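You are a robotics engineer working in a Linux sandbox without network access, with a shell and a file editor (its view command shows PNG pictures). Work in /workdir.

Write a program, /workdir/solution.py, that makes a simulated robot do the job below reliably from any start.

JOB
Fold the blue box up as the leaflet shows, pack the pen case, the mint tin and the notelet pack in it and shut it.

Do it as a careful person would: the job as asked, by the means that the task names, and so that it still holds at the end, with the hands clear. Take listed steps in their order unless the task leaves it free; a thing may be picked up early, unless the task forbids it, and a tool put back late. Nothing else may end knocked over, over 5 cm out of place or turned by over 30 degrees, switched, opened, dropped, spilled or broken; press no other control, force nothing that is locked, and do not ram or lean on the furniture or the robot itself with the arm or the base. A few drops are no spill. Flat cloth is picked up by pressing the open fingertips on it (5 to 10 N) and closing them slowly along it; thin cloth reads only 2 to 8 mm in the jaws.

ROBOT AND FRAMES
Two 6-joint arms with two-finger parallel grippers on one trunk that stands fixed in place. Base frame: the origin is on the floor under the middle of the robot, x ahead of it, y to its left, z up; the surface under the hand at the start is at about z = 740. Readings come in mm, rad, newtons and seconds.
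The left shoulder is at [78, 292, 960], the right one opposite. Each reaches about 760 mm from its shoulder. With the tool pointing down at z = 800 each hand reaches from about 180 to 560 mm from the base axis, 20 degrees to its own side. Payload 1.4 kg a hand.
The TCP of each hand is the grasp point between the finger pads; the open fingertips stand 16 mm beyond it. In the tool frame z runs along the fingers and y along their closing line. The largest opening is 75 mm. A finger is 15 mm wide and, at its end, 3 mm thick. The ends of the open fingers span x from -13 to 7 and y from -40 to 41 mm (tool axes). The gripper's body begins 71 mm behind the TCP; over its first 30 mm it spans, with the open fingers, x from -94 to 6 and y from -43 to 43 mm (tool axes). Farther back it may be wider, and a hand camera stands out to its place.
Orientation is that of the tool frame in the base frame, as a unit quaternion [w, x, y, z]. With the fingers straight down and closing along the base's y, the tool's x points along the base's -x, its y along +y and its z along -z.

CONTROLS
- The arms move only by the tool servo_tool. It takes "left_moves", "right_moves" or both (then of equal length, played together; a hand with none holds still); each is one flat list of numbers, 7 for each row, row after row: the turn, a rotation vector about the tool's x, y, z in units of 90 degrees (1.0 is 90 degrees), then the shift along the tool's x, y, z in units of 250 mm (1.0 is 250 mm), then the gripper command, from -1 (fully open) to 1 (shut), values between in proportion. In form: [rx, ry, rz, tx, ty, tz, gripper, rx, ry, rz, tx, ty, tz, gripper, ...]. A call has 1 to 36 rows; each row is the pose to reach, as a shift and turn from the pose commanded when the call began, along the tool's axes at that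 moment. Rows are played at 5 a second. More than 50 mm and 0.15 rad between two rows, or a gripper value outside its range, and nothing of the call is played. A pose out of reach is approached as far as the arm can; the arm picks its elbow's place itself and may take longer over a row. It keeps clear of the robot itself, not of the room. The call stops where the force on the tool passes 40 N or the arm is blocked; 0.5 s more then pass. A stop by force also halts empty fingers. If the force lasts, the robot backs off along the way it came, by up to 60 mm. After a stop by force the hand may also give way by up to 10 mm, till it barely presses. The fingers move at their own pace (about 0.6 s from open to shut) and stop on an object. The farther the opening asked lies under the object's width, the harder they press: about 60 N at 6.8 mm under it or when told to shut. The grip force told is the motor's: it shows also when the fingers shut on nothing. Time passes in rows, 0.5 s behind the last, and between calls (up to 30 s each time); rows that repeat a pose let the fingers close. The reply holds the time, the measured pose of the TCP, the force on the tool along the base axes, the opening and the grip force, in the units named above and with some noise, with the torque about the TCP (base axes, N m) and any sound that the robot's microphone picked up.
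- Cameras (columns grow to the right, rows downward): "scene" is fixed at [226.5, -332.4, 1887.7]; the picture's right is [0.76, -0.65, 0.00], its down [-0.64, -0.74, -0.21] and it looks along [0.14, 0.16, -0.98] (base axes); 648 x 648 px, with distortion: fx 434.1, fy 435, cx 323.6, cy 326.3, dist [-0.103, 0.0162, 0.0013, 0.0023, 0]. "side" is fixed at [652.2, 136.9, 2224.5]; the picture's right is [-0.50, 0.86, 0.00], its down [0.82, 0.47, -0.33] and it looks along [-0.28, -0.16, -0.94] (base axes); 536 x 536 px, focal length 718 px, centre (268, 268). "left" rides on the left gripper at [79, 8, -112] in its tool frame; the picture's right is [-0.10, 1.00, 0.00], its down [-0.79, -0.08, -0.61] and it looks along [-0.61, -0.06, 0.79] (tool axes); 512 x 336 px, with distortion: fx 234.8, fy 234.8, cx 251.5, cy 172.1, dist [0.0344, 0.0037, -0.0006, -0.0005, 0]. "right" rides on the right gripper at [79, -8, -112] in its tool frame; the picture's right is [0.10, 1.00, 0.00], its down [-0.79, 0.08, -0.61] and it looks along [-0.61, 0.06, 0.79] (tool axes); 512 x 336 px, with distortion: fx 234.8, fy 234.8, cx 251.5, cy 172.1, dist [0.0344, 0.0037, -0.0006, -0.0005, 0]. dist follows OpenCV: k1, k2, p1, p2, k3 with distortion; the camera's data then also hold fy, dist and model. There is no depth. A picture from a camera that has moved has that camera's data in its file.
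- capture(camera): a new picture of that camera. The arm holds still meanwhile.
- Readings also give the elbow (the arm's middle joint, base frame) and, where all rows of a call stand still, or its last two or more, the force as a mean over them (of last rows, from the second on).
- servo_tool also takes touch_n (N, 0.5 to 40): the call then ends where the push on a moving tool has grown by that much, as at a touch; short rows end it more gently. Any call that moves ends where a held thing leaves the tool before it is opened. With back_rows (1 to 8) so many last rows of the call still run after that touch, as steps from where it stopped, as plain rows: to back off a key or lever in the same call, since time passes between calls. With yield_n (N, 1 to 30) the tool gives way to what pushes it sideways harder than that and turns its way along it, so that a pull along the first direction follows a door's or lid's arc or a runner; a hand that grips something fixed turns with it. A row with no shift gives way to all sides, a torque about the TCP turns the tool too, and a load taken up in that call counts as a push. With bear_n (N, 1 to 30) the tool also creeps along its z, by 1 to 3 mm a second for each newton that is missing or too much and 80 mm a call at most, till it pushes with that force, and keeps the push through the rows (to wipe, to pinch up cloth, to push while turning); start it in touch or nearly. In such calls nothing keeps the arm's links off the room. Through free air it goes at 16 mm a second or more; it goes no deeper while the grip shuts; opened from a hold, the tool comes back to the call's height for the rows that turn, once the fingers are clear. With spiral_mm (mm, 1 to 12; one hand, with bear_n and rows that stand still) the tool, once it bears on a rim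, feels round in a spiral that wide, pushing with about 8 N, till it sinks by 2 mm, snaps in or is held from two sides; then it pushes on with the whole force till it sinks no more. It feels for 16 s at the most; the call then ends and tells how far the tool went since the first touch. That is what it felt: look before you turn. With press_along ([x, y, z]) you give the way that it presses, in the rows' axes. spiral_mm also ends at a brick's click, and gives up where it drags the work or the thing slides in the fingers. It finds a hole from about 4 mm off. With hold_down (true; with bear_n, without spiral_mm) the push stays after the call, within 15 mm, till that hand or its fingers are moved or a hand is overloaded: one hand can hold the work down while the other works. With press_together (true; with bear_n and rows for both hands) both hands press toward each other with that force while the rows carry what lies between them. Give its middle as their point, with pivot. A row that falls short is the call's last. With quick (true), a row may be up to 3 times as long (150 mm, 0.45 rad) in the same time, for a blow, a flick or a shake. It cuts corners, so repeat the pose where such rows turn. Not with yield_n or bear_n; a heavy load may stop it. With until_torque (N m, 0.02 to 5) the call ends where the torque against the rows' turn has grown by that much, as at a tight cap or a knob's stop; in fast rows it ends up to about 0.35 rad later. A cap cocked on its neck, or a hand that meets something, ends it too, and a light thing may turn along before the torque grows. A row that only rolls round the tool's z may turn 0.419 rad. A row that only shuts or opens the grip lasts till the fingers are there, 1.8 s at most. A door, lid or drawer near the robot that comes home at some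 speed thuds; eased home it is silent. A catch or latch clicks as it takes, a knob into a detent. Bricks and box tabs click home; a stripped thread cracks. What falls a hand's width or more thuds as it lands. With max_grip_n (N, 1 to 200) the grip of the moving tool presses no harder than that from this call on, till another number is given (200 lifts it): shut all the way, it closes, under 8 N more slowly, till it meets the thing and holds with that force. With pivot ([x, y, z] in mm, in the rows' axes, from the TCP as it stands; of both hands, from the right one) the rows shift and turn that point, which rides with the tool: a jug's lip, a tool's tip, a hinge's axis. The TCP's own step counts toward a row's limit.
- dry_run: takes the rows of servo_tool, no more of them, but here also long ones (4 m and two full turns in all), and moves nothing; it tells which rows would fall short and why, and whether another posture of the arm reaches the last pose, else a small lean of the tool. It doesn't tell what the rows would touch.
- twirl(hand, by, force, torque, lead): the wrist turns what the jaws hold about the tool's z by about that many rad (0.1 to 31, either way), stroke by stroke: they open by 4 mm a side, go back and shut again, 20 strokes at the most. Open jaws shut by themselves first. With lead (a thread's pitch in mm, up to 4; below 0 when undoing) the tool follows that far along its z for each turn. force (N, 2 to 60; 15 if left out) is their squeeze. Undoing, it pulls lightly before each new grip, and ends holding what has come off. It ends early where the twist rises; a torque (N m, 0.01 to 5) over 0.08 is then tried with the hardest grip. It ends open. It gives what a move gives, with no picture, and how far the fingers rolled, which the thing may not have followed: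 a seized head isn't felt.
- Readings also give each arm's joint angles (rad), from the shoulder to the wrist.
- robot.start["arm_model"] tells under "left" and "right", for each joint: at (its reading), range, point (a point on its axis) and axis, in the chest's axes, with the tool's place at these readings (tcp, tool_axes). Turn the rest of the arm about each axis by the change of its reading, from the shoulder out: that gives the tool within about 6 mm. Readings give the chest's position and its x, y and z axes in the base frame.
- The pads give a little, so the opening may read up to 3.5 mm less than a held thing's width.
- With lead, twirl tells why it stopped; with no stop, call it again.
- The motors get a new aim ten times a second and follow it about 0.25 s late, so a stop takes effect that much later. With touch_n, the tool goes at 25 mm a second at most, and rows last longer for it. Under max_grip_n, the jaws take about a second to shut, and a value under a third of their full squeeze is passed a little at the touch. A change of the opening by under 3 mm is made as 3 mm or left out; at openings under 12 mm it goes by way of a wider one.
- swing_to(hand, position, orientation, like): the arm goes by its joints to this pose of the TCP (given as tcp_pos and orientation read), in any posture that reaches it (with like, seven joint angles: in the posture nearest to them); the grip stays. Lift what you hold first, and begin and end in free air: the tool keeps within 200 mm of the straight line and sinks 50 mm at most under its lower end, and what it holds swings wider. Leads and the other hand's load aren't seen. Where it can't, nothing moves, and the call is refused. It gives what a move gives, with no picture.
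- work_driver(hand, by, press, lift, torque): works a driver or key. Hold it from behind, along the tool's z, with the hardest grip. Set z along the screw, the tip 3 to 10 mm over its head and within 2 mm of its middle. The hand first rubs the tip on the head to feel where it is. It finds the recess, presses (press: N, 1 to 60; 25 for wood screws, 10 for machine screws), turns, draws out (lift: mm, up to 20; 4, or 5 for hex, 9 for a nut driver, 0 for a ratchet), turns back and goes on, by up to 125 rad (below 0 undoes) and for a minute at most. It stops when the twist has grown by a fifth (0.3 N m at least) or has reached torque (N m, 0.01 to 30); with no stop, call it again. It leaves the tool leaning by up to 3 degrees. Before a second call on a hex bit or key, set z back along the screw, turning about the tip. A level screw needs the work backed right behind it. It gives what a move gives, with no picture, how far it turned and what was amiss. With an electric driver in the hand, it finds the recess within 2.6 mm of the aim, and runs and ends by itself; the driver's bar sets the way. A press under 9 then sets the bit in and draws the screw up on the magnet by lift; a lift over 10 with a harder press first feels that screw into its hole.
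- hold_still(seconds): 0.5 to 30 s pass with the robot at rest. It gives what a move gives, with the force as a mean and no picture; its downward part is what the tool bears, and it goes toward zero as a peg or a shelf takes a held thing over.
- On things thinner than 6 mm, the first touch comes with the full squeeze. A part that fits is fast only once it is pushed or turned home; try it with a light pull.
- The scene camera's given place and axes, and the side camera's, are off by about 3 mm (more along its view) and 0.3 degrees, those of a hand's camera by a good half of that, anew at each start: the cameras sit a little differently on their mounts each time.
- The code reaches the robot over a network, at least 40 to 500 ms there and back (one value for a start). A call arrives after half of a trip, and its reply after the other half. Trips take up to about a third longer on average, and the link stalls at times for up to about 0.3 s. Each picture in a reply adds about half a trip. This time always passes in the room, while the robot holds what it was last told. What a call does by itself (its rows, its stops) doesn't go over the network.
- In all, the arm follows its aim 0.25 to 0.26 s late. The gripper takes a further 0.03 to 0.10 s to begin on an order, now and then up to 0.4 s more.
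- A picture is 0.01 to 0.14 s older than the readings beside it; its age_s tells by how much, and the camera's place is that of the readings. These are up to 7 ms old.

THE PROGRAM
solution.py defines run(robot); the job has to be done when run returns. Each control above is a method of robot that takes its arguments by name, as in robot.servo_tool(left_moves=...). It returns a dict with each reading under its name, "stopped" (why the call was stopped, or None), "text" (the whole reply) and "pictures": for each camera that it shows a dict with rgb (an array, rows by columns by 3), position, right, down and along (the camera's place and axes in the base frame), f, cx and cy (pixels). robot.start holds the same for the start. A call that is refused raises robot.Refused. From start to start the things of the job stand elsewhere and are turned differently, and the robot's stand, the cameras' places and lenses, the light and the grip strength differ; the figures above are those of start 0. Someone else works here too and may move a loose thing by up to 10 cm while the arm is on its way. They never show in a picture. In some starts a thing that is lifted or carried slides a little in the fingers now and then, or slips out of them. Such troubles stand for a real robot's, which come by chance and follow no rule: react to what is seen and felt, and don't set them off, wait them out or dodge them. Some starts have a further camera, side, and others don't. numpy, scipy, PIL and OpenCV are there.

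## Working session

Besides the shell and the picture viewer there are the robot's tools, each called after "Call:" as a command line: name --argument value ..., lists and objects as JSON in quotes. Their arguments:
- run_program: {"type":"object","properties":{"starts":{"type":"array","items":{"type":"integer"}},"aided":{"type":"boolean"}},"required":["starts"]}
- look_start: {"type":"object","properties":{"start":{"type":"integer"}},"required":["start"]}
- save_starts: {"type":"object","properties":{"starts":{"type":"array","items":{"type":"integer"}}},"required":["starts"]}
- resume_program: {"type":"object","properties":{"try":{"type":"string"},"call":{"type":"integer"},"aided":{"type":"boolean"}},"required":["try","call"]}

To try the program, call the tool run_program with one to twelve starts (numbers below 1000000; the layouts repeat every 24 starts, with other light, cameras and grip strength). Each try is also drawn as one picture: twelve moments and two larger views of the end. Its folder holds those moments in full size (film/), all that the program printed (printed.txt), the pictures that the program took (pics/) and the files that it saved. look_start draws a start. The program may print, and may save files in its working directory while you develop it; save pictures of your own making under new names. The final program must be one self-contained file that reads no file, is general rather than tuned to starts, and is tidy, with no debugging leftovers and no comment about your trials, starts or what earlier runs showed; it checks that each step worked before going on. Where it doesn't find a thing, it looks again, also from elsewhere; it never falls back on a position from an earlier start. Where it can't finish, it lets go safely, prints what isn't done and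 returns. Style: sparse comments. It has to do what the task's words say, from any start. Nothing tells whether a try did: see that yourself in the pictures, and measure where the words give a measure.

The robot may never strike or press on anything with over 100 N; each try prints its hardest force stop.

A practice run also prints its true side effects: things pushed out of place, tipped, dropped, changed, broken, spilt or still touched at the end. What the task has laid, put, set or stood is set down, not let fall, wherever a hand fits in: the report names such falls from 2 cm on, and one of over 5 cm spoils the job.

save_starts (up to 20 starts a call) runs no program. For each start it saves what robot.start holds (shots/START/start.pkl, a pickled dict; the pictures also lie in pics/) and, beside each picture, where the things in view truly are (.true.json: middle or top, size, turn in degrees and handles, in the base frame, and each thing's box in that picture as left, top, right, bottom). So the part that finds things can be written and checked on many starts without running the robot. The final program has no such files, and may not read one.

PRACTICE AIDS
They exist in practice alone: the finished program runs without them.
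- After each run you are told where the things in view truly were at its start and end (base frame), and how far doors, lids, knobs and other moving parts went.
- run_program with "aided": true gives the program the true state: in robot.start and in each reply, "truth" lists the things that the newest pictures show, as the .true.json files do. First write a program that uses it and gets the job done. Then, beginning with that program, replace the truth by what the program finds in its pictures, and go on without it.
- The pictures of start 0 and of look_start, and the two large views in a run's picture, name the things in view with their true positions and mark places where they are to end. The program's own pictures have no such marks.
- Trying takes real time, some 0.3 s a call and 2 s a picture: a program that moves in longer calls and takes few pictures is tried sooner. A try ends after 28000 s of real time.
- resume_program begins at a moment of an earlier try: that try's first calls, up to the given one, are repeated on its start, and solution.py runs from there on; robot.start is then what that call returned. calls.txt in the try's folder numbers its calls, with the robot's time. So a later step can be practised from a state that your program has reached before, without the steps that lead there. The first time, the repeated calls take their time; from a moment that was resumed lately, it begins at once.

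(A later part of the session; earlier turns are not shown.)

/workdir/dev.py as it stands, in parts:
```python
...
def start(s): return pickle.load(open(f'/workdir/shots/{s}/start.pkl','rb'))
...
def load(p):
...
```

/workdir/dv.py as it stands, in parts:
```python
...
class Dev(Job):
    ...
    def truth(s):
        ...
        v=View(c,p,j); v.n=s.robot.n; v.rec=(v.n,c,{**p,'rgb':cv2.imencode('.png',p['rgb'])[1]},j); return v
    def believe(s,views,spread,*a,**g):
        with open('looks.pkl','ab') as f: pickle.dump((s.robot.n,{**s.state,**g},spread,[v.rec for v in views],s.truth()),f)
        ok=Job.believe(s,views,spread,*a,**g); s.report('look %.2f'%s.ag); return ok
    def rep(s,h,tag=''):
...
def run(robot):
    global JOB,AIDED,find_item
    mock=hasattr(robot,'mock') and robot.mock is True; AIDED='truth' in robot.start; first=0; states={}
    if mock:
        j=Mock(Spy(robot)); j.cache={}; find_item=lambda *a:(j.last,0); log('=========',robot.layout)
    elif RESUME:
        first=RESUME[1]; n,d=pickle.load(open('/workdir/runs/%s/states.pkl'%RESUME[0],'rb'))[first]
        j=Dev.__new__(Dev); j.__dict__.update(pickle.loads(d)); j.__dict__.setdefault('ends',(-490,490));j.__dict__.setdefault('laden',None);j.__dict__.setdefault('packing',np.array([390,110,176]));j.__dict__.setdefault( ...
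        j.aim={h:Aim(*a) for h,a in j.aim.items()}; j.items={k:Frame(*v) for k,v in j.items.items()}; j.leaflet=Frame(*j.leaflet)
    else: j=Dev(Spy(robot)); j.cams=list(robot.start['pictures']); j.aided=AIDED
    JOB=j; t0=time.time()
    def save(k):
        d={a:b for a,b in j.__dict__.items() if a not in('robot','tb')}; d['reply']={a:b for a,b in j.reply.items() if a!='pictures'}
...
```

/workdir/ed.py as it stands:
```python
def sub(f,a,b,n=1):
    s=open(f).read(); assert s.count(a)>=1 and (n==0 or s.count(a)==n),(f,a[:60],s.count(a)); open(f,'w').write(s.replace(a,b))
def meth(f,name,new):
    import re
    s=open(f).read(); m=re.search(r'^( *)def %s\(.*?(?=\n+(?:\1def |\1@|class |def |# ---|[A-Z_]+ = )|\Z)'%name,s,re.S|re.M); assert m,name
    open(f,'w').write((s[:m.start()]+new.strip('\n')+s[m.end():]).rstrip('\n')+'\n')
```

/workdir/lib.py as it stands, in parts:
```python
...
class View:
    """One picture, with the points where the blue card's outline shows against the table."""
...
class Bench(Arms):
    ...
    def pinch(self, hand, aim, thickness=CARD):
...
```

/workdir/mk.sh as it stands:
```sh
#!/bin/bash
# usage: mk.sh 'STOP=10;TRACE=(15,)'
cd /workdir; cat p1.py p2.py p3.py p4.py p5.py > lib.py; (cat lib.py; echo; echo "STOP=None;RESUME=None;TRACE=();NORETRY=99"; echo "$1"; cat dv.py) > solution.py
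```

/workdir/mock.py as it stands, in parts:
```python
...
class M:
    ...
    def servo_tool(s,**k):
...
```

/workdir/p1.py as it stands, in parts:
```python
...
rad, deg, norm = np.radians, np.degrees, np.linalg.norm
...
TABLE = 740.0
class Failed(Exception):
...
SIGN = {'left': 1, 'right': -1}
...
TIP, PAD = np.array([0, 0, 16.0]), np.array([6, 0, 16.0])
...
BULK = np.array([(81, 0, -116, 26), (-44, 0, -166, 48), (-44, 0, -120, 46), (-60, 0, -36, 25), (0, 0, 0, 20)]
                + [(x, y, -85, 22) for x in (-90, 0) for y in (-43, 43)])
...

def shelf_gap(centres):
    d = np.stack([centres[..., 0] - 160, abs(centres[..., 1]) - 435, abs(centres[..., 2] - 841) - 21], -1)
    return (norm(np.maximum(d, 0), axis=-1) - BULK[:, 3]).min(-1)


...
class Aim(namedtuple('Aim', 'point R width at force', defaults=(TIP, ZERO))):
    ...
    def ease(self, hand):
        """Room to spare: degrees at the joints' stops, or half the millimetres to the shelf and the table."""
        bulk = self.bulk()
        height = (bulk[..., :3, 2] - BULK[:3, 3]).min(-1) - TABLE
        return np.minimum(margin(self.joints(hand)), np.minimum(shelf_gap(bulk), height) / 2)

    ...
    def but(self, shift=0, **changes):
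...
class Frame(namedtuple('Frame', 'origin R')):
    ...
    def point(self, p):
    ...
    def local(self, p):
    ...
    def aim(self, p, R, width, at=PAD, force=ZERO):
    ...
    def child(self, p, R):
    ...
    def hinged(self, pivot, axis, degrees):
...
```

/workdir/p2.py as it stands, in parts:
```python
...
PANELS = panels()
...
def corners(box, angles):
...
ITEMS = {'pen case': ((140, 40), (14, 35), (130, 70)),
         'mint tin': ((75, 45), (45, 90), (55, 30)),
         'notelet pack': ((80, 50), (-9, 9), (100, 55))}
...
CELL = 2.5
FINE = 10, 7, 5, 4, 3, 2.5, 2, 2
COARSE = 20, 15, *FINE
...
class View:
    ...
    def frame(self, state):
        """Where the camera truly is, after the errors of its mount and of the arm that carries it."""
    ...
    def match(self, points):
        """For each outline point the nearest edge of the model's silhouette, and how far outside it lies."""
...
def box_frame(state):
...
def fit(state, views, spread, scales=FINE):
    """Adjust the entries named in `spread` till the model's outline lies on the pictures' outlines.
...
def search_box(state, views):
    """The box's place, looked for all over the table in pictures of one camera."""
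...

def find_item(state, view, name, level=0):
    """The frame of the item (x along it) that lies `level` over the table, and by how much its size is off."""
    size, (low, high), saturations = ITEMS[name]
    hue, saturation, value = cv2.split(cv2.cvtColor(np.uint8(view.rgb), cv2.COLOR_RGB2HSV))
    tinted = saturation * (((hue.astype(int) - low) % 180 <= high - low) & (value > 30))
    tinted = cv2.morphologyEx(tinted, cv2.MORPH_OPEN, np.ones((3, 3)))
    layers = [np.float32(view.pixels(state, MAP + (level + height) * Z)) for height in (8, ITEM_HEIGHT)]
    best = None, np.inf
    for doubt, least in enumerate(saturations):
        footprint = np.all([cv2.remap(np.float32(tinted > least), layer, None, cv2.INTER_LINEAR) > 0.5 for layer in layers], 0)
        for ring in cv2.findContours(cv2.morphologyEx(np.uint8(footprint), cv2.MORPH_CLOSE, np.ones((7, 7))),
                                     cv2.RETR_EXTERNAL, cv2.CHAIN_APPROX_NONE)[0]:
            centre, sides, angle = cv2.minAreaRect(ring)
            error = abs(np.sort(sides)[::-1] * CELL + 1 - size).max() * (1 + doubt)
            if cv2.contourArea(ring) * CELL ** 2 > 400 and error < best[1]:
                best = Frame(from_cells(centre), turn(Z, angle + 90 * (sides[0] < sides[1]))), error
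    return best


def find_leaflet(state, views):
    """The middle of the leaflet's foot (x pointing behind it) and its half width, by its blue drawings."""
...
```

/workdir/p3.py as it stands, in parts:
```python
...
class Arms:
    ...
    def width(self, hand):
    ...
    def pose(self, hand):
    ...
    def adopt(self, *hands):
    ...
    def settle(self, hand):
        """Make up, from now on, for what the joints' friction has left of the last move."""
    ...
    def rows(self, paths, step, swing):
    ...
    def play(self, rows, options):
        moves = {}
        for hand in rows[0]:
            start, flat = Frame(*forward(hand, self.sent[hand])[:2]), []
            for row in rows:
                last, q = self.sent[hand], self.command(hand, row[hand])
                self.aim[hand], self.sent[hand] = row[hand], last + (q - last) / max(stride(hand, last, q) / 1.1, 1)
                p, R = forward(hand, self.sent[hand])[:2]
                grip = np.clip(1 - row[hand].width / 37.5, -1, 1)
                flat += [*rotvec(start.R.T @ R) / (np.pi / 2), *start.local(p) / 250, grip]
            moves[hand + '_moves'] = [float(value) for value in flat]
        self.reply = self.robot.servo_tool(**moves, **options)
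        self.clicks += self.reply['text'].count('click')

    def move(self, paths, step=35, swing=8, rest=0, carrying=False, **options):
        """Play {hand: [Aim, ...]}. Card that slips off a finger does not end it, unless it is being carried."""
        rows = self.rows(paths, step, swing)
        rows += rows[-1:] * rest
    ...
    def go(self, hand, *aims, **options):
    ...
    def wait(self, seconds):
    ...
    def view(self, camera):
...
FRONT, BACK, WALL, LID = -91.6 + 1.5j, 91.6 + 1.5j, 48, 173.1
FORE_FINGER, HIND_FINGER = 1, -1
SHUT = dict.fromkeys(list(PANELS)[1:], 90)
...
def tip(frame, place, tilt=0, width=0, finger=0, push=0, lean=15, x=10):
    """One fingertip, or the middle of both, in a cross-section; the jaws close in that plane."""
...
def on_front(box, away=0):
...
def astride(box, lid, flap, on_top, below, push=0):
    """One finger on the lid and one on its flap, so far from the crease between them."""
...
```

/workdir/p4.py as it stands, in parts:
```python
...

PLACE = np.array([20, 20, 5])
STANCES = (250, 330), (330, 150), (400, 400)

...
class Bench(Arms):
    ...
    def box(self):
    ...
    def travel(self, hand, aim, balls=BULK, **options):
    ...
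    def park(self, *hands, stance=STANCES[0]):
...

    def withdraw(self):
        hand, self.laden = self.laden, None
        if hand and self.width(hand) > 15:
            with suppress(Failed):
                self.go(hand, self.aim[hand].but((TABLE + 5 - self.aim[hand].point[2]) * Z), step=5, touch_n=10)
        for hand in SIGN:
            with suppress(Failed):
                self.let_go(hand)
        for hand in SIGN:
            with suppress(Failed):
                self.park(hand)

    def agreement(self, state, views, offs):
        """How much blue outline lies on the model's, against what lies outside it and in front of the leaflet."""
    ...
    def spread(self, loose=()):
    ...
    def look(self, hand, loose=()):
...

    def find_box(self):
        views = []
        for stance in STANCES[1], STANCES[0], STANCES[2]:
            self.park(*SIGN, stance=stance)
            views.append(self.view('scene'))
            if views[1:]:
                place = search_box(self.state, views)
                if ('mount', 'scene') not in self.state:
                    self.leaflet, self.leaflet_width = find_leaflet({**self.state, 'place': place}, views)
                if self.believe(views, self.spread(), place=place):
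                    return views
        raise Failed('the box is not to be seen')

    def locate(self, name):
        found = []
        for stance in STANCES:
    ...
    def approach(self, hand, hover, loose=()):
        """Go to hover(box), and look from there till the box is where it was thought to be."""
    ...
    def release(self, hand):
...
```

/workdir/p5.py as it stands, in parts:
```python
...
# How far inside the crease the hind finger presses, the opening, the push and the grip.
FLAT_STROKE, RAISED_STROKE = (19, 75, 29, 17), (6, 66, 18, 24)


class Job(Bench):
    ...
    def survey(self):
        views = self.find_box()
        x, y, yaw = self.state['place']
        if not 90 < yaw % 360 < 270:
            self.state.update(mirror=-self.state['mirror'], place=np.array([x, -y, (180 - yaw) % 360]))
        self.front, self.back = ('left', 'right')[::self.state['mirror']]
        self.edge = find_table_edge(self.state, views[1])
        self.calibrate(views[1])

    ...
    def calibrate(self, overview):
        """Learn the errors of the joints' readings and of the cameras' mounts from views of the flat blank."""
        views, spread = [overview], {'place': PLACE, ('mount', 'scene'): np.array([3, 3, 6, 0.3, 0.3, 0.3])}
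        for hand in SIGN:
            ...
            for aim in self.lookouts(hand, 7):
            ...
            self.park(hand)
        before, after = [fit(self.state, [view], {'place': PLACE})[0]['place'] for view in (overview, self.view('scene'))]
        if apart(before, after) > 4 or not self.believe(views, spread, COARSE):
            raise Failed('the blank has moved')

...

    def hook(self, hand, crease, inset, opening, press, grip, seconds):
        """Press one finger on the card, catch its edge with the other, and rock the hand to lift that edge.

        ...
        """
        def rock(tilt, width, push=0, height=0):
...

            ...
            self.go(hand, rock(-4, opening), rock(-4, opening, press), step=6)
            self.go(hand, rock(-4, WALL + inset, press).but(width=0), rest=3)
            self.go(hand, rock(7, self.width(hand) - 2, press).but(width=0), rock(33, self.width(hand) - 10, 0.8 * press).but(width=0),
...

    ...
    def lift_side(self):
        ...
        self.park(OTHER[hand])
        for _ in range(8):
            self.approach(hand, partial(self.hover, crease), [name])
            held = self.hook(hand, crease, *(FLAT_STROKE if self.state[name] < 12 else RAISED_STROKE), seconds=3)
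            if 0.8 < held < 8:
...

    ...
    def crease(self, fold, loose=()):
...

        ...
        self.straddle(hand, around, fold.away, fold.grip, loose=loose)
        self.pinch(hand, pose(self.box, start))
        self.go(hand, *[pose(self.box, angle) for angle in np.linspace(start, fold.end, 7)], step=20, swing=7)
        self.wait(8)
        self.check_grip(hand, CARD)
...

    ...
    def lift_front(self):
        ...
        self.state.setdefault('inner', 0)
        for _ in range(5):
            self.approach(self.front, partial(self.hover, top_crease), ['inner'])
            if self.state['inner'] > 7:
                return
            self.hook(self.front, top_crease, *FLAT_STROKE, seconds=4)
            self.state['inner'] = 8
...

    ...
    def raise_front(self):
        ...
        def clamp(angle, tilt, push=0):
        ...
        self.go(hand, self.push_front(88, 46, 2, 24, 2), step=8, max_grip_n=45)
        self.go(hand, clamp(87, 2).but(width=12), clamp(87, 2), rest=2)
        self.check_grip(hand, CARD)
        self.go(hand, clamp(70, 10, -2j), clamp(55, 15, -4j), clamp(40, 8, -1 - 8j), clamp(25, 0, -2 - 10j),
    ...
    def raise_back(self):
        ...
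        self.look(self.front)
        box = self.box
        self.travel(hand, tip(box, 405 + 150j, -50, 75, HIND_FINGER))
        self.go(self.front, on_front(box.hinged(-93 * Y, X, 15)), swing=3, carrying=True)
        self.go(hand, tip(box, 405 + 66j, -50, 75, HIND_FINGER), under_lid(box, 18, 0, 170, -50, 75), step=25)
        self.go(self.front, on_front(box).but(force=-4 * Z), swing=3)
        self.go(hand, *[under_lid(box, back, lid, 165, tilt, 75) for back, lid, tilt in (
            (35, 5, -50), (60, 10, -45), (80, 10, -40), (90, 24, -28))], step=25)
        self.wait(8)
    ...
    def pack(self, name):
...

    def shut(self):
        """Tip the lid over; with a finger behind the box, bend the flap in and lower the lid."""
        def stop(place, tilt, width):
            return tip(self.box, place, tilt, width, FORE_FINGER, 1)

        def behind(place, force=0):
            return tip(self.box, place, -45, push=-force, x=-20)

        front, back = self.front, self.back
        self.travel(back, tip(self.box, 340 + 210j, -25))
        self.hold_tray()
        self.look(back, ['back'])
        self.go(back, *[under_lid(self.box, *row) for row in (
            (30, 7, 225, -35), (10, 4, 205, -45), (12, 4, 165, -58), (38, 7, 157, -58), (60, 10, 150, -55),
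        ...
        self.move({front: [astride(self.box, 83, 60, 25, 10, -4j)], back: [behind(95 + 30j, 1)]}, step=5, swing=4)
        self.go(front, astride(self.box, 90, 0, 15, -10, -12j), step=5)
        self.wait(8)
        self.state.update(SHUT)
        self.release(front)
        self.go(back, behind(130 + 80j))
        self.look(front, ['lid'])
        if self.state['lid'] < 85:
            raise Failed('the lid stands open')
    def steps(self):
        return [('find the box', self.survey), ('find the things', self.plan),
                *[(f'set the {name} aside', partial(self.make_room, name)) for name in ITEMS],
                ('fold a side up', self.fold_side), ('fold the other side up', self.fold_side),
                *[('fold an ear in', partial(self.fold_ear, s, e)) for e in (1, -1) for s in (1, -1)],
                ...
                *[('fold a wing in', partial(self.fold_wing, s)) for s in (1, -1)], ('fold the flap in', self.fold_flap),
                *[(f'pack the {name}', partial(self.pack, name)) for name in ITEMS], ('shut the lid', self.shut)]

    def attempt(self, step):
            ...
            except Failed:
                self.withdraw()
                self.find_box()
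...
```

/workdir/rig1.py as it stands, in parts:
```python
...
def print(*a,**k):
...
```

Call:
run_program --starts '[8]' --aided true

```text
start 8: the program ran to its end; ended at 3 s after 27 calls; force stops 0; side effects: none; picture: runs/060_start8/film.png
truly, at the start (base frame, mm): blue box middle [351.0, -58.0, 741.0], turned 169.0 degrees; pen case middle [472.0, -530.0, 750.0], turned 20.0 degrees; blue box inside top [350.0, -60.0, 743.0], turned 169.0 degrees; mint tin middle [452.0, 183.0, 750.0], turned 99.0 degrees; notelet pack middle [306.0, 255.0, 749.0], turned -45.0 degrees; blue box back wall middle [329.0, -172.0, 741.0], turned to -0.0 degrees (shut 90.0, open 0.0); blue box right back ear middle [211.0, -148.0, 741.0], turned to 0.0 degrees (shut 90.0, open 0.0); blue box right front ear middle [255.0, 80.0, 741.0], turned to -0.0 degrees (shut 90.0, open 0.0); blue box right side middle [232.0, -35.0, 741.0], turned to 0.0 degrees (shut 90.0, open 0.0); blue box lid middle [308.0, -280.0, 741.0], turned to 0.0 degrees (shut 90.0, open 0.0); blue box left back ear middle [447.0, -194.0, 741.0], turned to 0.0 degrees (shut 90.0, open 0.0); blue box front wall middle [373.0, 56.0, 741.0], turned to -0.0 degrees (shut 90.0, open 0.0); blue box right lid wing middle [199.0, -262.0, 741.0], turned to 0.0 degrees (shut 90.0, open 0.0); blue box wall top middle [378.0, 82.0, 741.0], turned to -0.0 degrees (shut 90.0, open 0.0); blue box inner wall middle [383.0, 109.0, 741.0], turned to 0.0 degrees (shut 90.0, open 0.0); blue box left side middle [469.0, -81.0, 741.0], turned to 0.0 degrees (shut 90.0, open 0.0)
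truly, at the end (base frame, mm): blue box middle [351.0, -58.0, 741.0], turned 169.0 degrees; pen case middle [472.0, -530.0, 750.0], turned 20.0 degrees; blue box inside top [350.0, -60.0, 743.0], turned 169.0 degrees; mint tin middle [452.0, 183.0, 750.0], turned 99.0 degrees; notelet pack middle [306.0, 255.0, 749.0], turned -45.0 degrees; blue box back wall middle [329.0, -172.0, 741.0], turned to -0.0 degrees (shut 90.0, open 0.0); blue box right back ear middle [211.0, -148.0, 741.0], turned to 0.0 degrees (shut 90.0, open 0.0); blue box right front ear middle [255.0, 80.0, 741.0], turned to -0.0 degrees (shut 90.0, open 0.0); blue box right side middle [232.0, -35.0, 741.0], turned to 0.0 degrees (shut 90.0, open 0.0); blue box lid middle [308.0, -280.0, 741.0], turned to 0.0 degrees (shut 90.0, open 0.0); blue box left back ear middle [447.0, -194.0, 741.0], turned to 0.0 degrees (shut 90.0, open 0.0); blue box front wall middle [373.0, 56.0, 741.0], turned to -0.0 degrees (shut 90.0, open 0.0); blue box right lid wing middle [199.0, -262.0, 741.0], turned to 0.0 degrees (shut 90.0, open 0.0); blue box wall top middle [378.0, 82.0, 741.0], turned to -0.0 degrees (shut 90.0, open 0.0); blue box inner wall middle [383.0, 109.0, 741.0], turned to 0.0 degrees (shut 90.0, open 0.0); blue box left side middle [469.0, -81.0, 741.0], turned to 0.0 degrees (shut 90.0, open 0.0)
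truly, parts that move: blue box back wall turns from 90 (shut) to 0 (open) degrees: -0 at the start, -0 to -0 on the way, -0 at the end; blue box right back ear turns from 90 (shut) to 0 (open) degrees: 0 at the start, 0 to 0 on the way, 0 at the end; blue box right front ear turns from 90 (shut) to 0 (open) degrees: -0 at the start, -0 to -0 on the way, -0 at the end; blue box right side turns from 90 (shut) to 0 (open) degrees: 0 at the start, 0 to 0 on the way, 0 at the end; blue box lid turns from 90 (shut) to 0 (open) degrees: 0 at the start, 0 to 0 on the way, 0 at the end; blue box left back ear turns from 90 (shut) to 0 (open) degrees: 0 at the start, 0 to 0 on the way, 0 at the end; blue box front wall turns from 90 (shut) to 0 (open) degrees: -0 at the start, -0 to -0 on the way, -0 at the end; blue box right lid wing turns from 90 (shut) to 0 (open) degrees: 0 at the start, 0 to 0 on the way, 0 at the end
```

```bash
cd /workdir && sed 's/\.0//g; s/  */ /g' runs/060_start8/log.txt | cut -c1-220
```

```text
-18 [383, 107, 160] ease 11 wrist [ 90. -102. 1020.] back [[138, -35, 919], [124, -12, 985], [70, -53, 932]] [('3', "the robot's ", '4')]
-18 [400, 107, 160] ease 11 wrist [ 107. -102. 1020.] back [[155, -35, 919], [141, -12, 985], [87, -53, 932]] every row is in reach
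-18 [383, 135, 160] ease 11 wrist [ 90. -74. 1020.] back [[138, -7, 919], [124, 16, 985], [70, -25, 932]] every row is in reach
-18 [383, 80, 160] ease 3 wrist [ 90. -129. 1020.] back [[138, -62, 919], [124, -39, 985], [70, -80, 932]] [('3', "the robot's ", '4')]
-18 [383, 107, 168] ease -0 wrist [ 122. -141. 1020.] back [[160, -68, 919], [143, -47, 985], [95, -95, 932]] every row is in reach
-18 [365, 107, 168] ease -2 wrist [ 104. -141. 1020.] back [[142, -68, 919], [125, -47, 985], [77, -95, 932]] every row is in reach
-18 [365, 135, 168] ease 7 wrist [ 104. -113. 1020.] back [[142, -40, 919], [125, -19, 985], [77, -67, 932]] every row is in reach
-18 [420, 110, 150] ease 15 wrist [ 95. -45. 1020.] back [[154, 13, 919], [144, 38, 985], [84, 7, 932]] every row is in reach
-18 [400, 110, 150] ease 7 wrist [ 75. -45. 1020.] back [[134, 13, 919], [124, 38, 985], [64, 7, 932]] [('3', "the robot's ", '11')]
-5 [383, 107, 160] ease -1 wrist [ 114. -138. 1023.] back [[141, -51, 929], [131, -40, 999], [78, -81, 946]] every row is in reach
-5 [400, 107, 160] ease 1 wrist [ 131. -138. 1023.] back [[158, -51, 929], [148, -40, 999], [95, -81, 946]] every row is in reach
-5 [383, 135, 160] ease 7 wrist [ 114. -110. 1023.] back [[141, -23, 929], [131, -12, 999], [78, -53, 946]] every row is in reach
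-5 [383, 80, 160] ease -9 wrist [ 114. -165. 1023.] back [[141, -78, 929], [131, -67, 999], [78, -108, 946]] every row is in reach
-5 [383, 107, 168] ease -2 wrist [ 150. -173. 1023.] back [[165, -83, 929], [154, -73, 999], [107, -121, 946]] every row is in reach
-5 [365, 107, 168] ease -7 wrist [ 132. -173. 1023.] back [[147, -83, 929], [136, -73, 999], [89, -121, 946]] every row is in reach
-5 [365, 135, 168] ease -0 wrist [ 132. -145. 1023.] back [[147, -55, 929], [136, -45, 999], [89, -93, 946]] every row is in reach
-5 [420, 110, 150] ease 15 wrist [ 112. -84. 1023.] back [[154, -4, 929], [147, 9, 999], [87, -22, 946]] every row is in reach
-5 [400, 110, 150] ease 8 wrist [ 92. -84. 1023.] back [[134, -4, 929], [127, 9, 999], [67, -22, 946]] [('3', "the robot's ", '12')]
-30 [383, 107, 160] ease 10 wrist [ 73. -68. 1011.] back [[139, -21, 908], [122, 12, 969], [68, -29, 916]] [('3', "the robot's ", '7')]
-30 [400, 107, 160] ease 10 wrist [ 90. -68. 1011.] back [[156, -21, 908], [139, 12, 969], [85, -29, 916]] [('7', 'the other ar', '17')]
-30 [383, 135, 160] ease 10 wrist [ 73. -40. 1011.] back [[139, 7, 908], [122, 40, 969], [68, -1, 916]] [('3', "the robot's ", '7')]
-30 [383, 80, 160] ease 10 wrist [ 73. -95. 1011.] back [[139, -48, 908], [122, -15, 969], [68, -56, 916]] [('3', "the robot's ", '7')]
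-30 [383, 107, 168] ease 9 wrist [ 100. -110. 1011.] back [[159, -54, 908], [138, -24, 969], [90, -72, 916]] every row is in reach
-30 [365, 107, 168] ease 10 wrist [ 82. -110. 1011.] back [[141, -54, 908], [120, -24, 969], [72, -72, 916]] every row is in reach
-30 [365, 135, 168] ease 10 wrist [ 82. -82. 1011.] back [[141, -26, 908], [120, 4, 969], [72, -44, 916]] [('6', 'the other ar', '3')]
-30 [420, 110, 150] ease 10 wrist [ 84. -8. 1011.] back [[157, 26, 908], [146, 62, 969], [86, 30, 916]] [('5', 'the other ar', '7')]
-30 [400, 110, 150] ease 6 wrist [ 64. -8. 1011.] back [[137, 26, 908], [126, 62, 969], [66, 30, 916]] [('3', "the robot's ", '14')]
```

```bash
cd /workdir && python3 - <<'E'
from ed import *
meth('p1.py','shelf_gap','''
def body_gap(centres):
    """How far the balls keep from the robot's shelf and from its mast."""
    d = abs(centres[..., None, :] - [(0, 0, 841), (0, 0, 1200)]) - [(160, 435, 21), (52, 100, 400)]
    return (norm(np.maximum(d, 0), axis=-1).min(-1) - BULK[:, 3]).min(-1)
''')
sub('p1.py',"shelf_gap(bulk)","body_gap(bulk)")
sub('p1.py',"to the shelf and the table","to the robot and the table")
open('p2.py','a').write('')
sub('p2.py','''def find_item(state''','''def likeness(views, state):
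    points = corners(box_frame(state), state)
    return sum(np.exp(-view.match(view.frame(state).local(points))[1] ** 2 / 8).sum() for view in views)


def placed(state, views):
    return fit(state, [view for view in views if view.camera == 'scene'], {'place': PLACE}, COARSE)[0]


def refolded(state, views):
    """The state with those angles of the panels, tried one by one, that are clearly more like the pictures."""
    for name in 2 * [name for name in PANELS if name in state]:
        best = max(({**state, name: angle} for angle in range(0, 91, 6)), key=partial(likeness, views))
        if likeness(views, best) > likeness(views, state) + 14:
            state = placed(best, views)
    return state


def find_item(state''')
sub('p2.py',"FINE = 10,","PLACE = np.array([20, 20, 5])\nFINE = 10,")
sub('p4.py',"PLACE = np.array([20, 20, 5])\n","")
sub('p3.py','''        self.reply = self.robot.servo_tool(**moves, **options)
''','''        try:
            self.reply = self.robot.servo_tool(**moves, **options)
        except self.robot.Refused as refusal:
            self.adopt(*rows[0])
            raise Failed(refusal)
''')
meth('p4.py','believe','''
    def believe(self, views, spread, guess=None, scales=FINE):
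        state, offs = fit(placed(guess or self.state, views), views, spread, scales)
        agrees = self.agreement(state, views, offs) > 0.65
        if agrees:
            self.state.update(state)
        return agrees
''')
meth('p4.py','find_box','''
    def find_box(self):
        views = []
        for stance in STANCES[1], STANCES[0], STANCES[2]:
            self.park(*SIGN, stance=stance)
            views.append(self.view('scene'))
            if views[1:]:
                guess = max((refolded(placed({**self.state, 'place': place}, views), views)
                             for place in (self.state['place'], search_box(self.state, views))), key=partial(likeness, views))
                if ('mount', 'scene') not in self.state:
                    self.leaflet, self.leaflet_width = find_leaflet(guess, views)
                if self.believe(views, self.spread(), guess):
                    return views
        raise Failed('the box is not to be seen')
''')
meth('p4.py','withdraw','''
    def withdraw(self):
        hand, self.laden = self.laden, None
        if hand and self.width(hand) > 15:
            with suppress(Failed):
                self.go(hand, self.aim[hand].but((TABLE + 5 - self.aim[hand].point[2]) * Z), step=5, touch_n=10)
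        for retreat, hand in product((self.let_go, self.rise, self.park), sorted(SIGN, key=lambda hand: -self.aim[hand].point[2])):
            with suppress(Failed):
                retreat(hand)
''')
sub('p4.py','''    def withdraw(self):''','''    def rise(self, hand):
        if self.pose(hand).point(TIP)[2] < TABLE + 65:
            self.go(hand, self.aim[hand].but(65 * Z), step=20)

    def withdraw(self):''')
sub('p5.py',"self.believe(views, spread, COARSE)","self.believe(views, spread, scales=COARSE)")
sub('p5.py',"[fit(self.state, [view], {'place': PLACE})[0]['place'] for","[placed(self.state, [view])['place'] for")
sub('p5.py',"def hook(self, hand, crease, inset, opening, press, grip, seconds):","def hook(self, hand, crease, inset, opening, press, grip, limit, seconds):")
sub('p5.py','''            self.go(hand, rock(-4, WALL + inset, press)''','''            press *= limit / max(self.reply[hand + '_force'][2], limit)
            self.go(hand, rock(-4, WALL + inset, press)''')
sub('p5.py','''        for _ in range(8):
            self.approach(hand, partial(self.hover, crease), [name])
            held = self.hook(hand, crease, *(FLAT_STROKE if self.state[name] < 12 else RAISED_STROKE), seconds=3)''','''        for limit in PUSH_LIMITS:
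            self.approach(hand, partial(self.hover, crease), [name])
            held = self.hook(hand, crease, *(FLAT_STROKE if self.state[name] < 12 else RAISED_STROKE), limit, seconds=3)''')
sub('p5.py','''        for _ in range(5):
            self.approach(self.front, partial(self.hover, top_crease)''','''        for limit in PUSH_LIMITS:
            self.approach(self.front, partial(self.hover, top_crease)''')
sub('p5.py',"*FLAT_STROKE, seconds=4)","*FLAT_STROKE, limit, seconds=4)")
sub('p5.py',"(19, 75, 29, 17), (6, 66, 18, 24)\n","(19, 75, 28, 17), (6, 66, 18, 24)\nPUSH_LIMITS = 26, 26, 23, 28, 21, 26, 23, 19\n")
sub('p5.py',"        self.go(hand, clamp(87, 2).but(width=12), clamp(87, 2), rest=2)\n","        self.go(hand, clamp(87, 2).but(width=12))\n        self.settle(hand)\n        self.go(hand, clamp(87, 2).but(width=12), clamp(87, 2), rest=2)\n")
sub('p5.py','''        box = self.box
        self.travel(hand, tip(box, 405 + 150j, -50, 75, HIND_FINGER))
        self.go(self.front, on_front(box.hinged(-93 * Y, X, 15)), swing=3, carrying=True)
''','''        box = self.box.child(-30 * X, np.eye(3))
        self.state.setdefault('back', 0)
        self.travel(hand, tip(box, 405 + 150j, -50, 75, HIND_FINGER))
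        self.go(self.front, on_front(self.box.hinged(-93 * Y, X, 15)), swing=3, carrying=True)
''')
sub('p5.py',"on_front(box).but(force=-4 * Z)","on_front(self.box).but(force=-4 * Z)")
sub('p5.py',"(90, 24, -28)","(90, 22, -30)")
sub('p5.py','''    def shut(self):
        """Tip''','''    def check_contents(self):
        self.park(*SIGN)
        for name in ITEMS:
            item, error = find_item(self.state, self.view('scene'), name)
            if error < 14 and abs(self.box.local(item.origin)).max() > 90:
                self.items[name] = item
                self.pack(name)

    def tuck_flap(self):
        """Tip''')
sub('p5.py','''        self.go(front, astride(self.box, 90, 0, 15, -10, -12j), step=5)
        self.wait(8)
        self.state.update(SHUT)
        self.release(front)
        self.go(back, behind(130 + 80j))
        self.look(front, ['lid'])
''','''
    def shut(self):
        if self.state['back'] + self.state['lid'] < 160:
            self.tuck_flap()
        else:
            self.approach(self.front, lambda box: astride(box, 90, 0, 15, -10).but(80 * Z), ['lid'])
        self.go(self.front, astride(self.box, 90, 0, 15, -10, -12j), step=5)
        self.wait(8)
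        self.state.update(SHUT)
        self.release(self.front)
        self.release(self.back)
        self.look(self.front, ['lid'])
''')
sub('p5.py',"for name in ITEMS], ('shut the lid', self.shut)]","for name in ITEMS],\n                ('check the contents', self.check_contents), ('shut the lid', self.shut)]")
sub('dv.py',"""    def believe(s,views,spread,*a,**g):
        with open('looks.pkl','ab') as f: pickle.dump((s.robot.n,{**s.state,**g},spread,[v.rec for v in views],s.truth()),f)
        ok=Job.believe(s,views,spread,*a,**g)""","""    def believe(s,views,spread,guess=None,**g):
        with open('looks.pkl','ab') as f: pickle.dump((s.robot.n,dict(guess or s.state),spread,[v.rec for v in views],s.truth()),f)
        ok=Job.believe(s,views,spread,guess,**g)""")
sub('dv.py',"""    def believe(s,views,spread,*a,**g):
        if g:""","""    def believe(s,views,spread,guess=None,**g):
        if guess:""")
E
./mk.sh '' && time python3 mock.py all >/dev/null && grep -v '^   *item\|put \|END' /tmp/mock/log.txt | cut -c1-130 | sed 's/leaflet.*//' | tr '\n' ' ' | sed 's/=========/\n/g; s/  */ /g'
```

```text
 0 plan [390 10 176] [440 110 154] edge 157.5 
 1 LOW 0 ['survey', 'find_box', 'park'] -27.6 4.5 left plan [390 10 176] [440 110 154] edge 220.0 
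 2 plan [390 10 176] [440 110 154] edge 172.5 
 3 plan [390 10 176] [440 110 154] edge 210.0 
 4 plan [390 10 176] [440 110 154] edge 217.5 
 5 plan [390 10 176] [440 110 154] edge 267.5 drawn 
 6 plan [390 10 176] [440 110 154] edge 157.5 
 7 plan [390 10 176] [440 110 154] edge 165.0 
 8 plan [380 0 188] [390 100 162] edge 165.0 LOW 3 ['put', 'travel', 'go'] 0.9 28.1 left tight 16 4.0 right [1, -18] LOW 16 ['crease', 'straddle', 'go'] -0.7 13.7 right 
 9 plan [390 10 176] [440 110 154] edge 257.5 tight 5 5.6 right [1, -1, -75] 
 10 plan [390 10 176] [430 110 158] edge 182.5 
 11 plan [390 10 176] [440 110 154] edge 207.5 
 12 plan [410 10 172] [440 110 154] edge 310.0 drawn 
 13 plan [390 10 176] [440 110 154] edge 220.0 
 14 plan [390 10 176] [440 110 154] edge 212.5 
 15 plan [410 10 172] [440 110 154] edge 315.0 drawn 
 16 LOW 0 ['survey', 'find_box', 'park'] -1.8 18.4 left plan [390 10 176] [440 110 154] edge 267.5 LOW 19 ['inspect', 'travel', 'go'] 0.3 25.4 right 
 17 plan [390 10 176] [440 110 154] edge 212.5 
 18 plan [390 10 176] [440 110 154] edge 177.5 
 19 plan [390 10 176] [440 120 154] edge 177.5 
 20 plan [370 10 172] [440 110 154] edge 190.0 
 21 plan [390 10 176] [440 110 154] edge 212.5 
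 22 plan [390 10 176] [430 110 158] edge 170.0 
 23 plan [390 10 176] [440 110 154] edge 207.5 
real	4m37.063s
user	4m36.243s
sys	0m0.940s
```

```bash
cd /workdir && cat > rf.py <<'E'
import sys,pickle,time
from lib import *
np.set_printoptions(precision=0,suppress=True)
def looks(run):
    with open('runs/%s/looks.pkl'%run,'rb') as f:
        while True:
            try: yield pickle.load(f)
            except EOFError: return
def sh(k): return k if isinstance(k,str) else k[0][0]+''.join('+' if v>0 else '-' for v in k[1:])
if __name__=='__main__':
  for run in sys.argv[1:]:
    L=list(looks(run))
    for n,st,sp,recs,T in L[4::5]+L[-3:]:
        V=[View(c,{**p,'rgb':cv2.imdecode(p['rgb'],1)},j) for _,c,p,j in recs if c=='scene']
        V=(V*2)[:2]; t=time.time()
        a=placed(st,V); b=refolded(a,V)
        ch=[f"{sh(k)} {a[k]:.0f}->{b[k]:.0f} (true {T.get(k,np.nan):.0f})" for k in PANELS if k in a and a[k]!=b[k]]
        # spoil the last changed panel
        keys=[k for k in st if k in PANELS]; k='back' if 'flap' in keys else keys[-1]
        c=refolded(placed({**st,k:0 if st[k]>30 else 80},V),V)
        print(run,n,ch,'| spoiled',sh(k),'%.0f ->'%st[k],c[k],[f"{sh(q)} {c[q]:.0f}" for q in keys if q!=k and c[q]!=st[q]],c['place']-a['place'],'%.0fs'%(time.time()-t))
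E
python3 rf.py 056_start12 056_start0; python3 - <<'E'
import dev
from lib import *
s=dev.start(1); print(s['left_tcp_pos'],s['left_orientation'])
E
```

```text
[230.5, 495.2, 1022.9] [0.002, -0.001, 1.0, 0.011]Traceback (most recent call last):
  File "/workdir/rf.py", line 19, in <module>
    keys=[k for k in st if k in PANELS]; k='back' if 'flap' in keys else keys[-1]
                                                                         ~~~~^^^^
IndexError: list index out of range
```

```bash
cd /workdir && sed -i "s/        V=\[View/        if not any(k in PANELS for k in st): continue\n        V=[View/" rf.py && python3 rf.py 056_start12 056_start0
```

```text
056_start12 145 [] | spoiled s+ 68 -> 78 [] [-1.  0.  0.] 1s
056_start12 178 [] | spoiled e+- -4 -> 80 [] [0. 0. 0.] 2s
056_start12 230 [] | spoiled s- 30 -> 30 [] [ 0. -0. -0.] 2s
056_start12 275 [] | spoiled e-- -13 -> 80 [] [ 0. -0. -0.] 2s
056_start12 324 [] | spoiled e-- -14 -> 80 [] [ 0.  0. -0.] 3s
056_start12 376 [] | spoiled inner 8 -> 80 [] [-0. -1. -0.] 4s
056_start12 426 [] | spoiled top 88 -> 0 [] [ 0.  0. -0.] 5s
056_start12 470 [] | spoiled top 88 -> 0 [] [ 0.  0. -0.] 5s
056_start12 470 [] | spoiled top 88 -> 0 [] [ 0.  0. -0.] 4s
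056_start12 482 [] | spoiled top 88 -> 0 [] [-0. -2. -0.] 5s
056_start12 485 [] | spoiled top 88 -> 0 [] [-0.  1.  0.] 5s
056_start0 78 [] | spoiled s+ 0 -> 0 [] [ 0. -0. -0.] 1s
056_start0 139 [] | spoiled s+ 68 -> 72 [] [-0.  0.  0.] 1s
056_start0 180 [] | spoiled s- 6 -> 6 [] [ 0.  0. -0.] 2s
056_start0 241 [] | spoiled e-- -6 -> 80 [] [ 0.  0. -0.] 2s
056_start0 289 [] | spoiled e-- -13 -> 80 [] [-0. -0.  0.] 2s
056_start0 338 [] | spoiled e-- 88 -> 0 [] [-0.  0.  0.] 3s
056_start0 388 [] | spoiled inner 12 -> 6 [] [ 0.  0. -0.] 4s
056_start0 441 [] | spoiled top 88 -> 0 [] [ 0. -1. -0.] 5s
056_start0 488 [] | spoiled w- 0 -> 0 [] [ 0.  0. -0.] 6s
056_start0 549 [] | spoiled back 35 -> 0 [] [4. 6. 4.] 6s
056_start0 603 [] | spoiled back 90 -> 0 [] [ 6. 23. -3.] 7s
056_start0 597 [] | spoiled back 34 -> 0 ['lid 36'] [0. 5. 1.] 7s
056_start0 603 [] | spoiled back 90 -> 0 [] [ 6. 23. -3.] 6s
056_start0 618 [] | spoiled back 90 -> 0 [] [ 2. 48. -0.] 7s
```

```bash
cd /workdir && python3 - <<'E'
from ed import *
meth('p2.py','refolded','''
def refolded(state, views):
    """The state with those angles of the panels, tried one by one, that are clearly more like the pictures."""
    for _ in range(2):
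        for name in filter(state.__contains__, PANELS):
            best = max(({**state, name: angle} for angle in range(0, 91, 6)), key=partial(likeness, views))
            if likeness(views, best) > likeness(views, state) + 12:
                state = best
        state = placed(state, views)
    return state
''')
sub('p2.py',"** 2 / 8)","** 2 / 12)")
sub('p4.py',"""refolded(placed({**self.state, 'place': place}, views), views)
""","""refolded({**self.state, 'place': place}, views)
""")
E
./mk.sh ''; cat > rf2.py <<'E'
from rf import *
for run in sys.argv[1:]:
    for n,st,sp,recs,T in looks(run):
        if not any(k in PANELS for k in st) or any(r[1]!='scene' for r in recs): continue
        V=[View(c,{**p,'rgb':cv2.imdecode(p['rgb'],1)},j) for _,c,p,j in recs]
        if 'top' in st: st.setdefault('back',0)
        b=refolded(st,V); keys=[k for k in st if k in PANELS]
        print(run,n,[f"{sh(k)} {st[k]:.0f}->{b[k]:.0f} (true {T.get(k,np.nan):.0f})" for k in keys if st[k]!=b[k]],'| spoiled',end=' ')
        for k in [k for k in keys if k in('back','front',('side',1),('wing',1),('ear',1,1),'flap')]:
            c=refolded({**b,k:0 if b[k]>30 else 80},V)
            print(sh(k),'%.0f:%.0f'%(b[k],c[k]),*[f"({sh(q)} {c[q]:.0f})" for q in keys if q!=k and c[q]!=b[q]],end=', ')
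        print()
E
python3 rf2.py 056_start12 056_start9 056_start1 056_start8 056_start20
```

```text
056_start12 452 ['back 0->36 (true 35)'] | spoiled s+ 90:90, e++ 88:0, front 90:90, back 36:36, 
056_start12 467 ['back 0->36 (true 35)'] | spoiled s+ 90:90, e++ 88:0, front 90:90, back 36:36, 
056_start12 482 ['back 0->36 (true 35)'] | spoiled s+ 90:90, e++ 88:0, front 91:90, back 36:36, 
056_start9 555 ['s+ 89->84 (true 89)'] | spoiled s+ 84:90, e++ 88:90, front 88:90, back 36:36, w+ 91:90, flap 77:90, 
056_start9 589 ['back 35->36 (true 30)'] | spoiled s+ 89:90, e++ 89:90, front 89:90, back 36:36, w+ 92:90, flap 77:84, 
056_start9 617 [] | spoiled s+ 89:90, e++ 89:90, front 89:90, back 35:36, w+ 92:90, flap 77:84, 
056_start1 426 ['s+ 86->90 (true 89)', 'front 27->90 (true 90)'] | spoiled s+ 90:90, e++ 88:0, front 90:90, back 0:0, 
056_start8 186 [] | spoiled 
056_start8 536 [] | spoiled s+ 90:90, e++ 88:0, front 91:90, back 35:36, w+ -0:0, 
056_start20 579 [] | spoiled s+ 91:90, e++ 88:0, front 92:90, back 35:36, w+ 90:66, flap 77:0, 
```

```bash
cd /workdir && python3 - <<'E'
from ed import *
sub('p5.py','''        self.pinch(hand, pose(self.box, start))
''','''        self.pinch(hand, pose(self.box, start))
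        self.state[fold.panel] = max(angle, rest / 2)
''')
E
./mk.sh '' && python3 mock.py 0
```

```text
mock ok 0 calls 315 time 731
```

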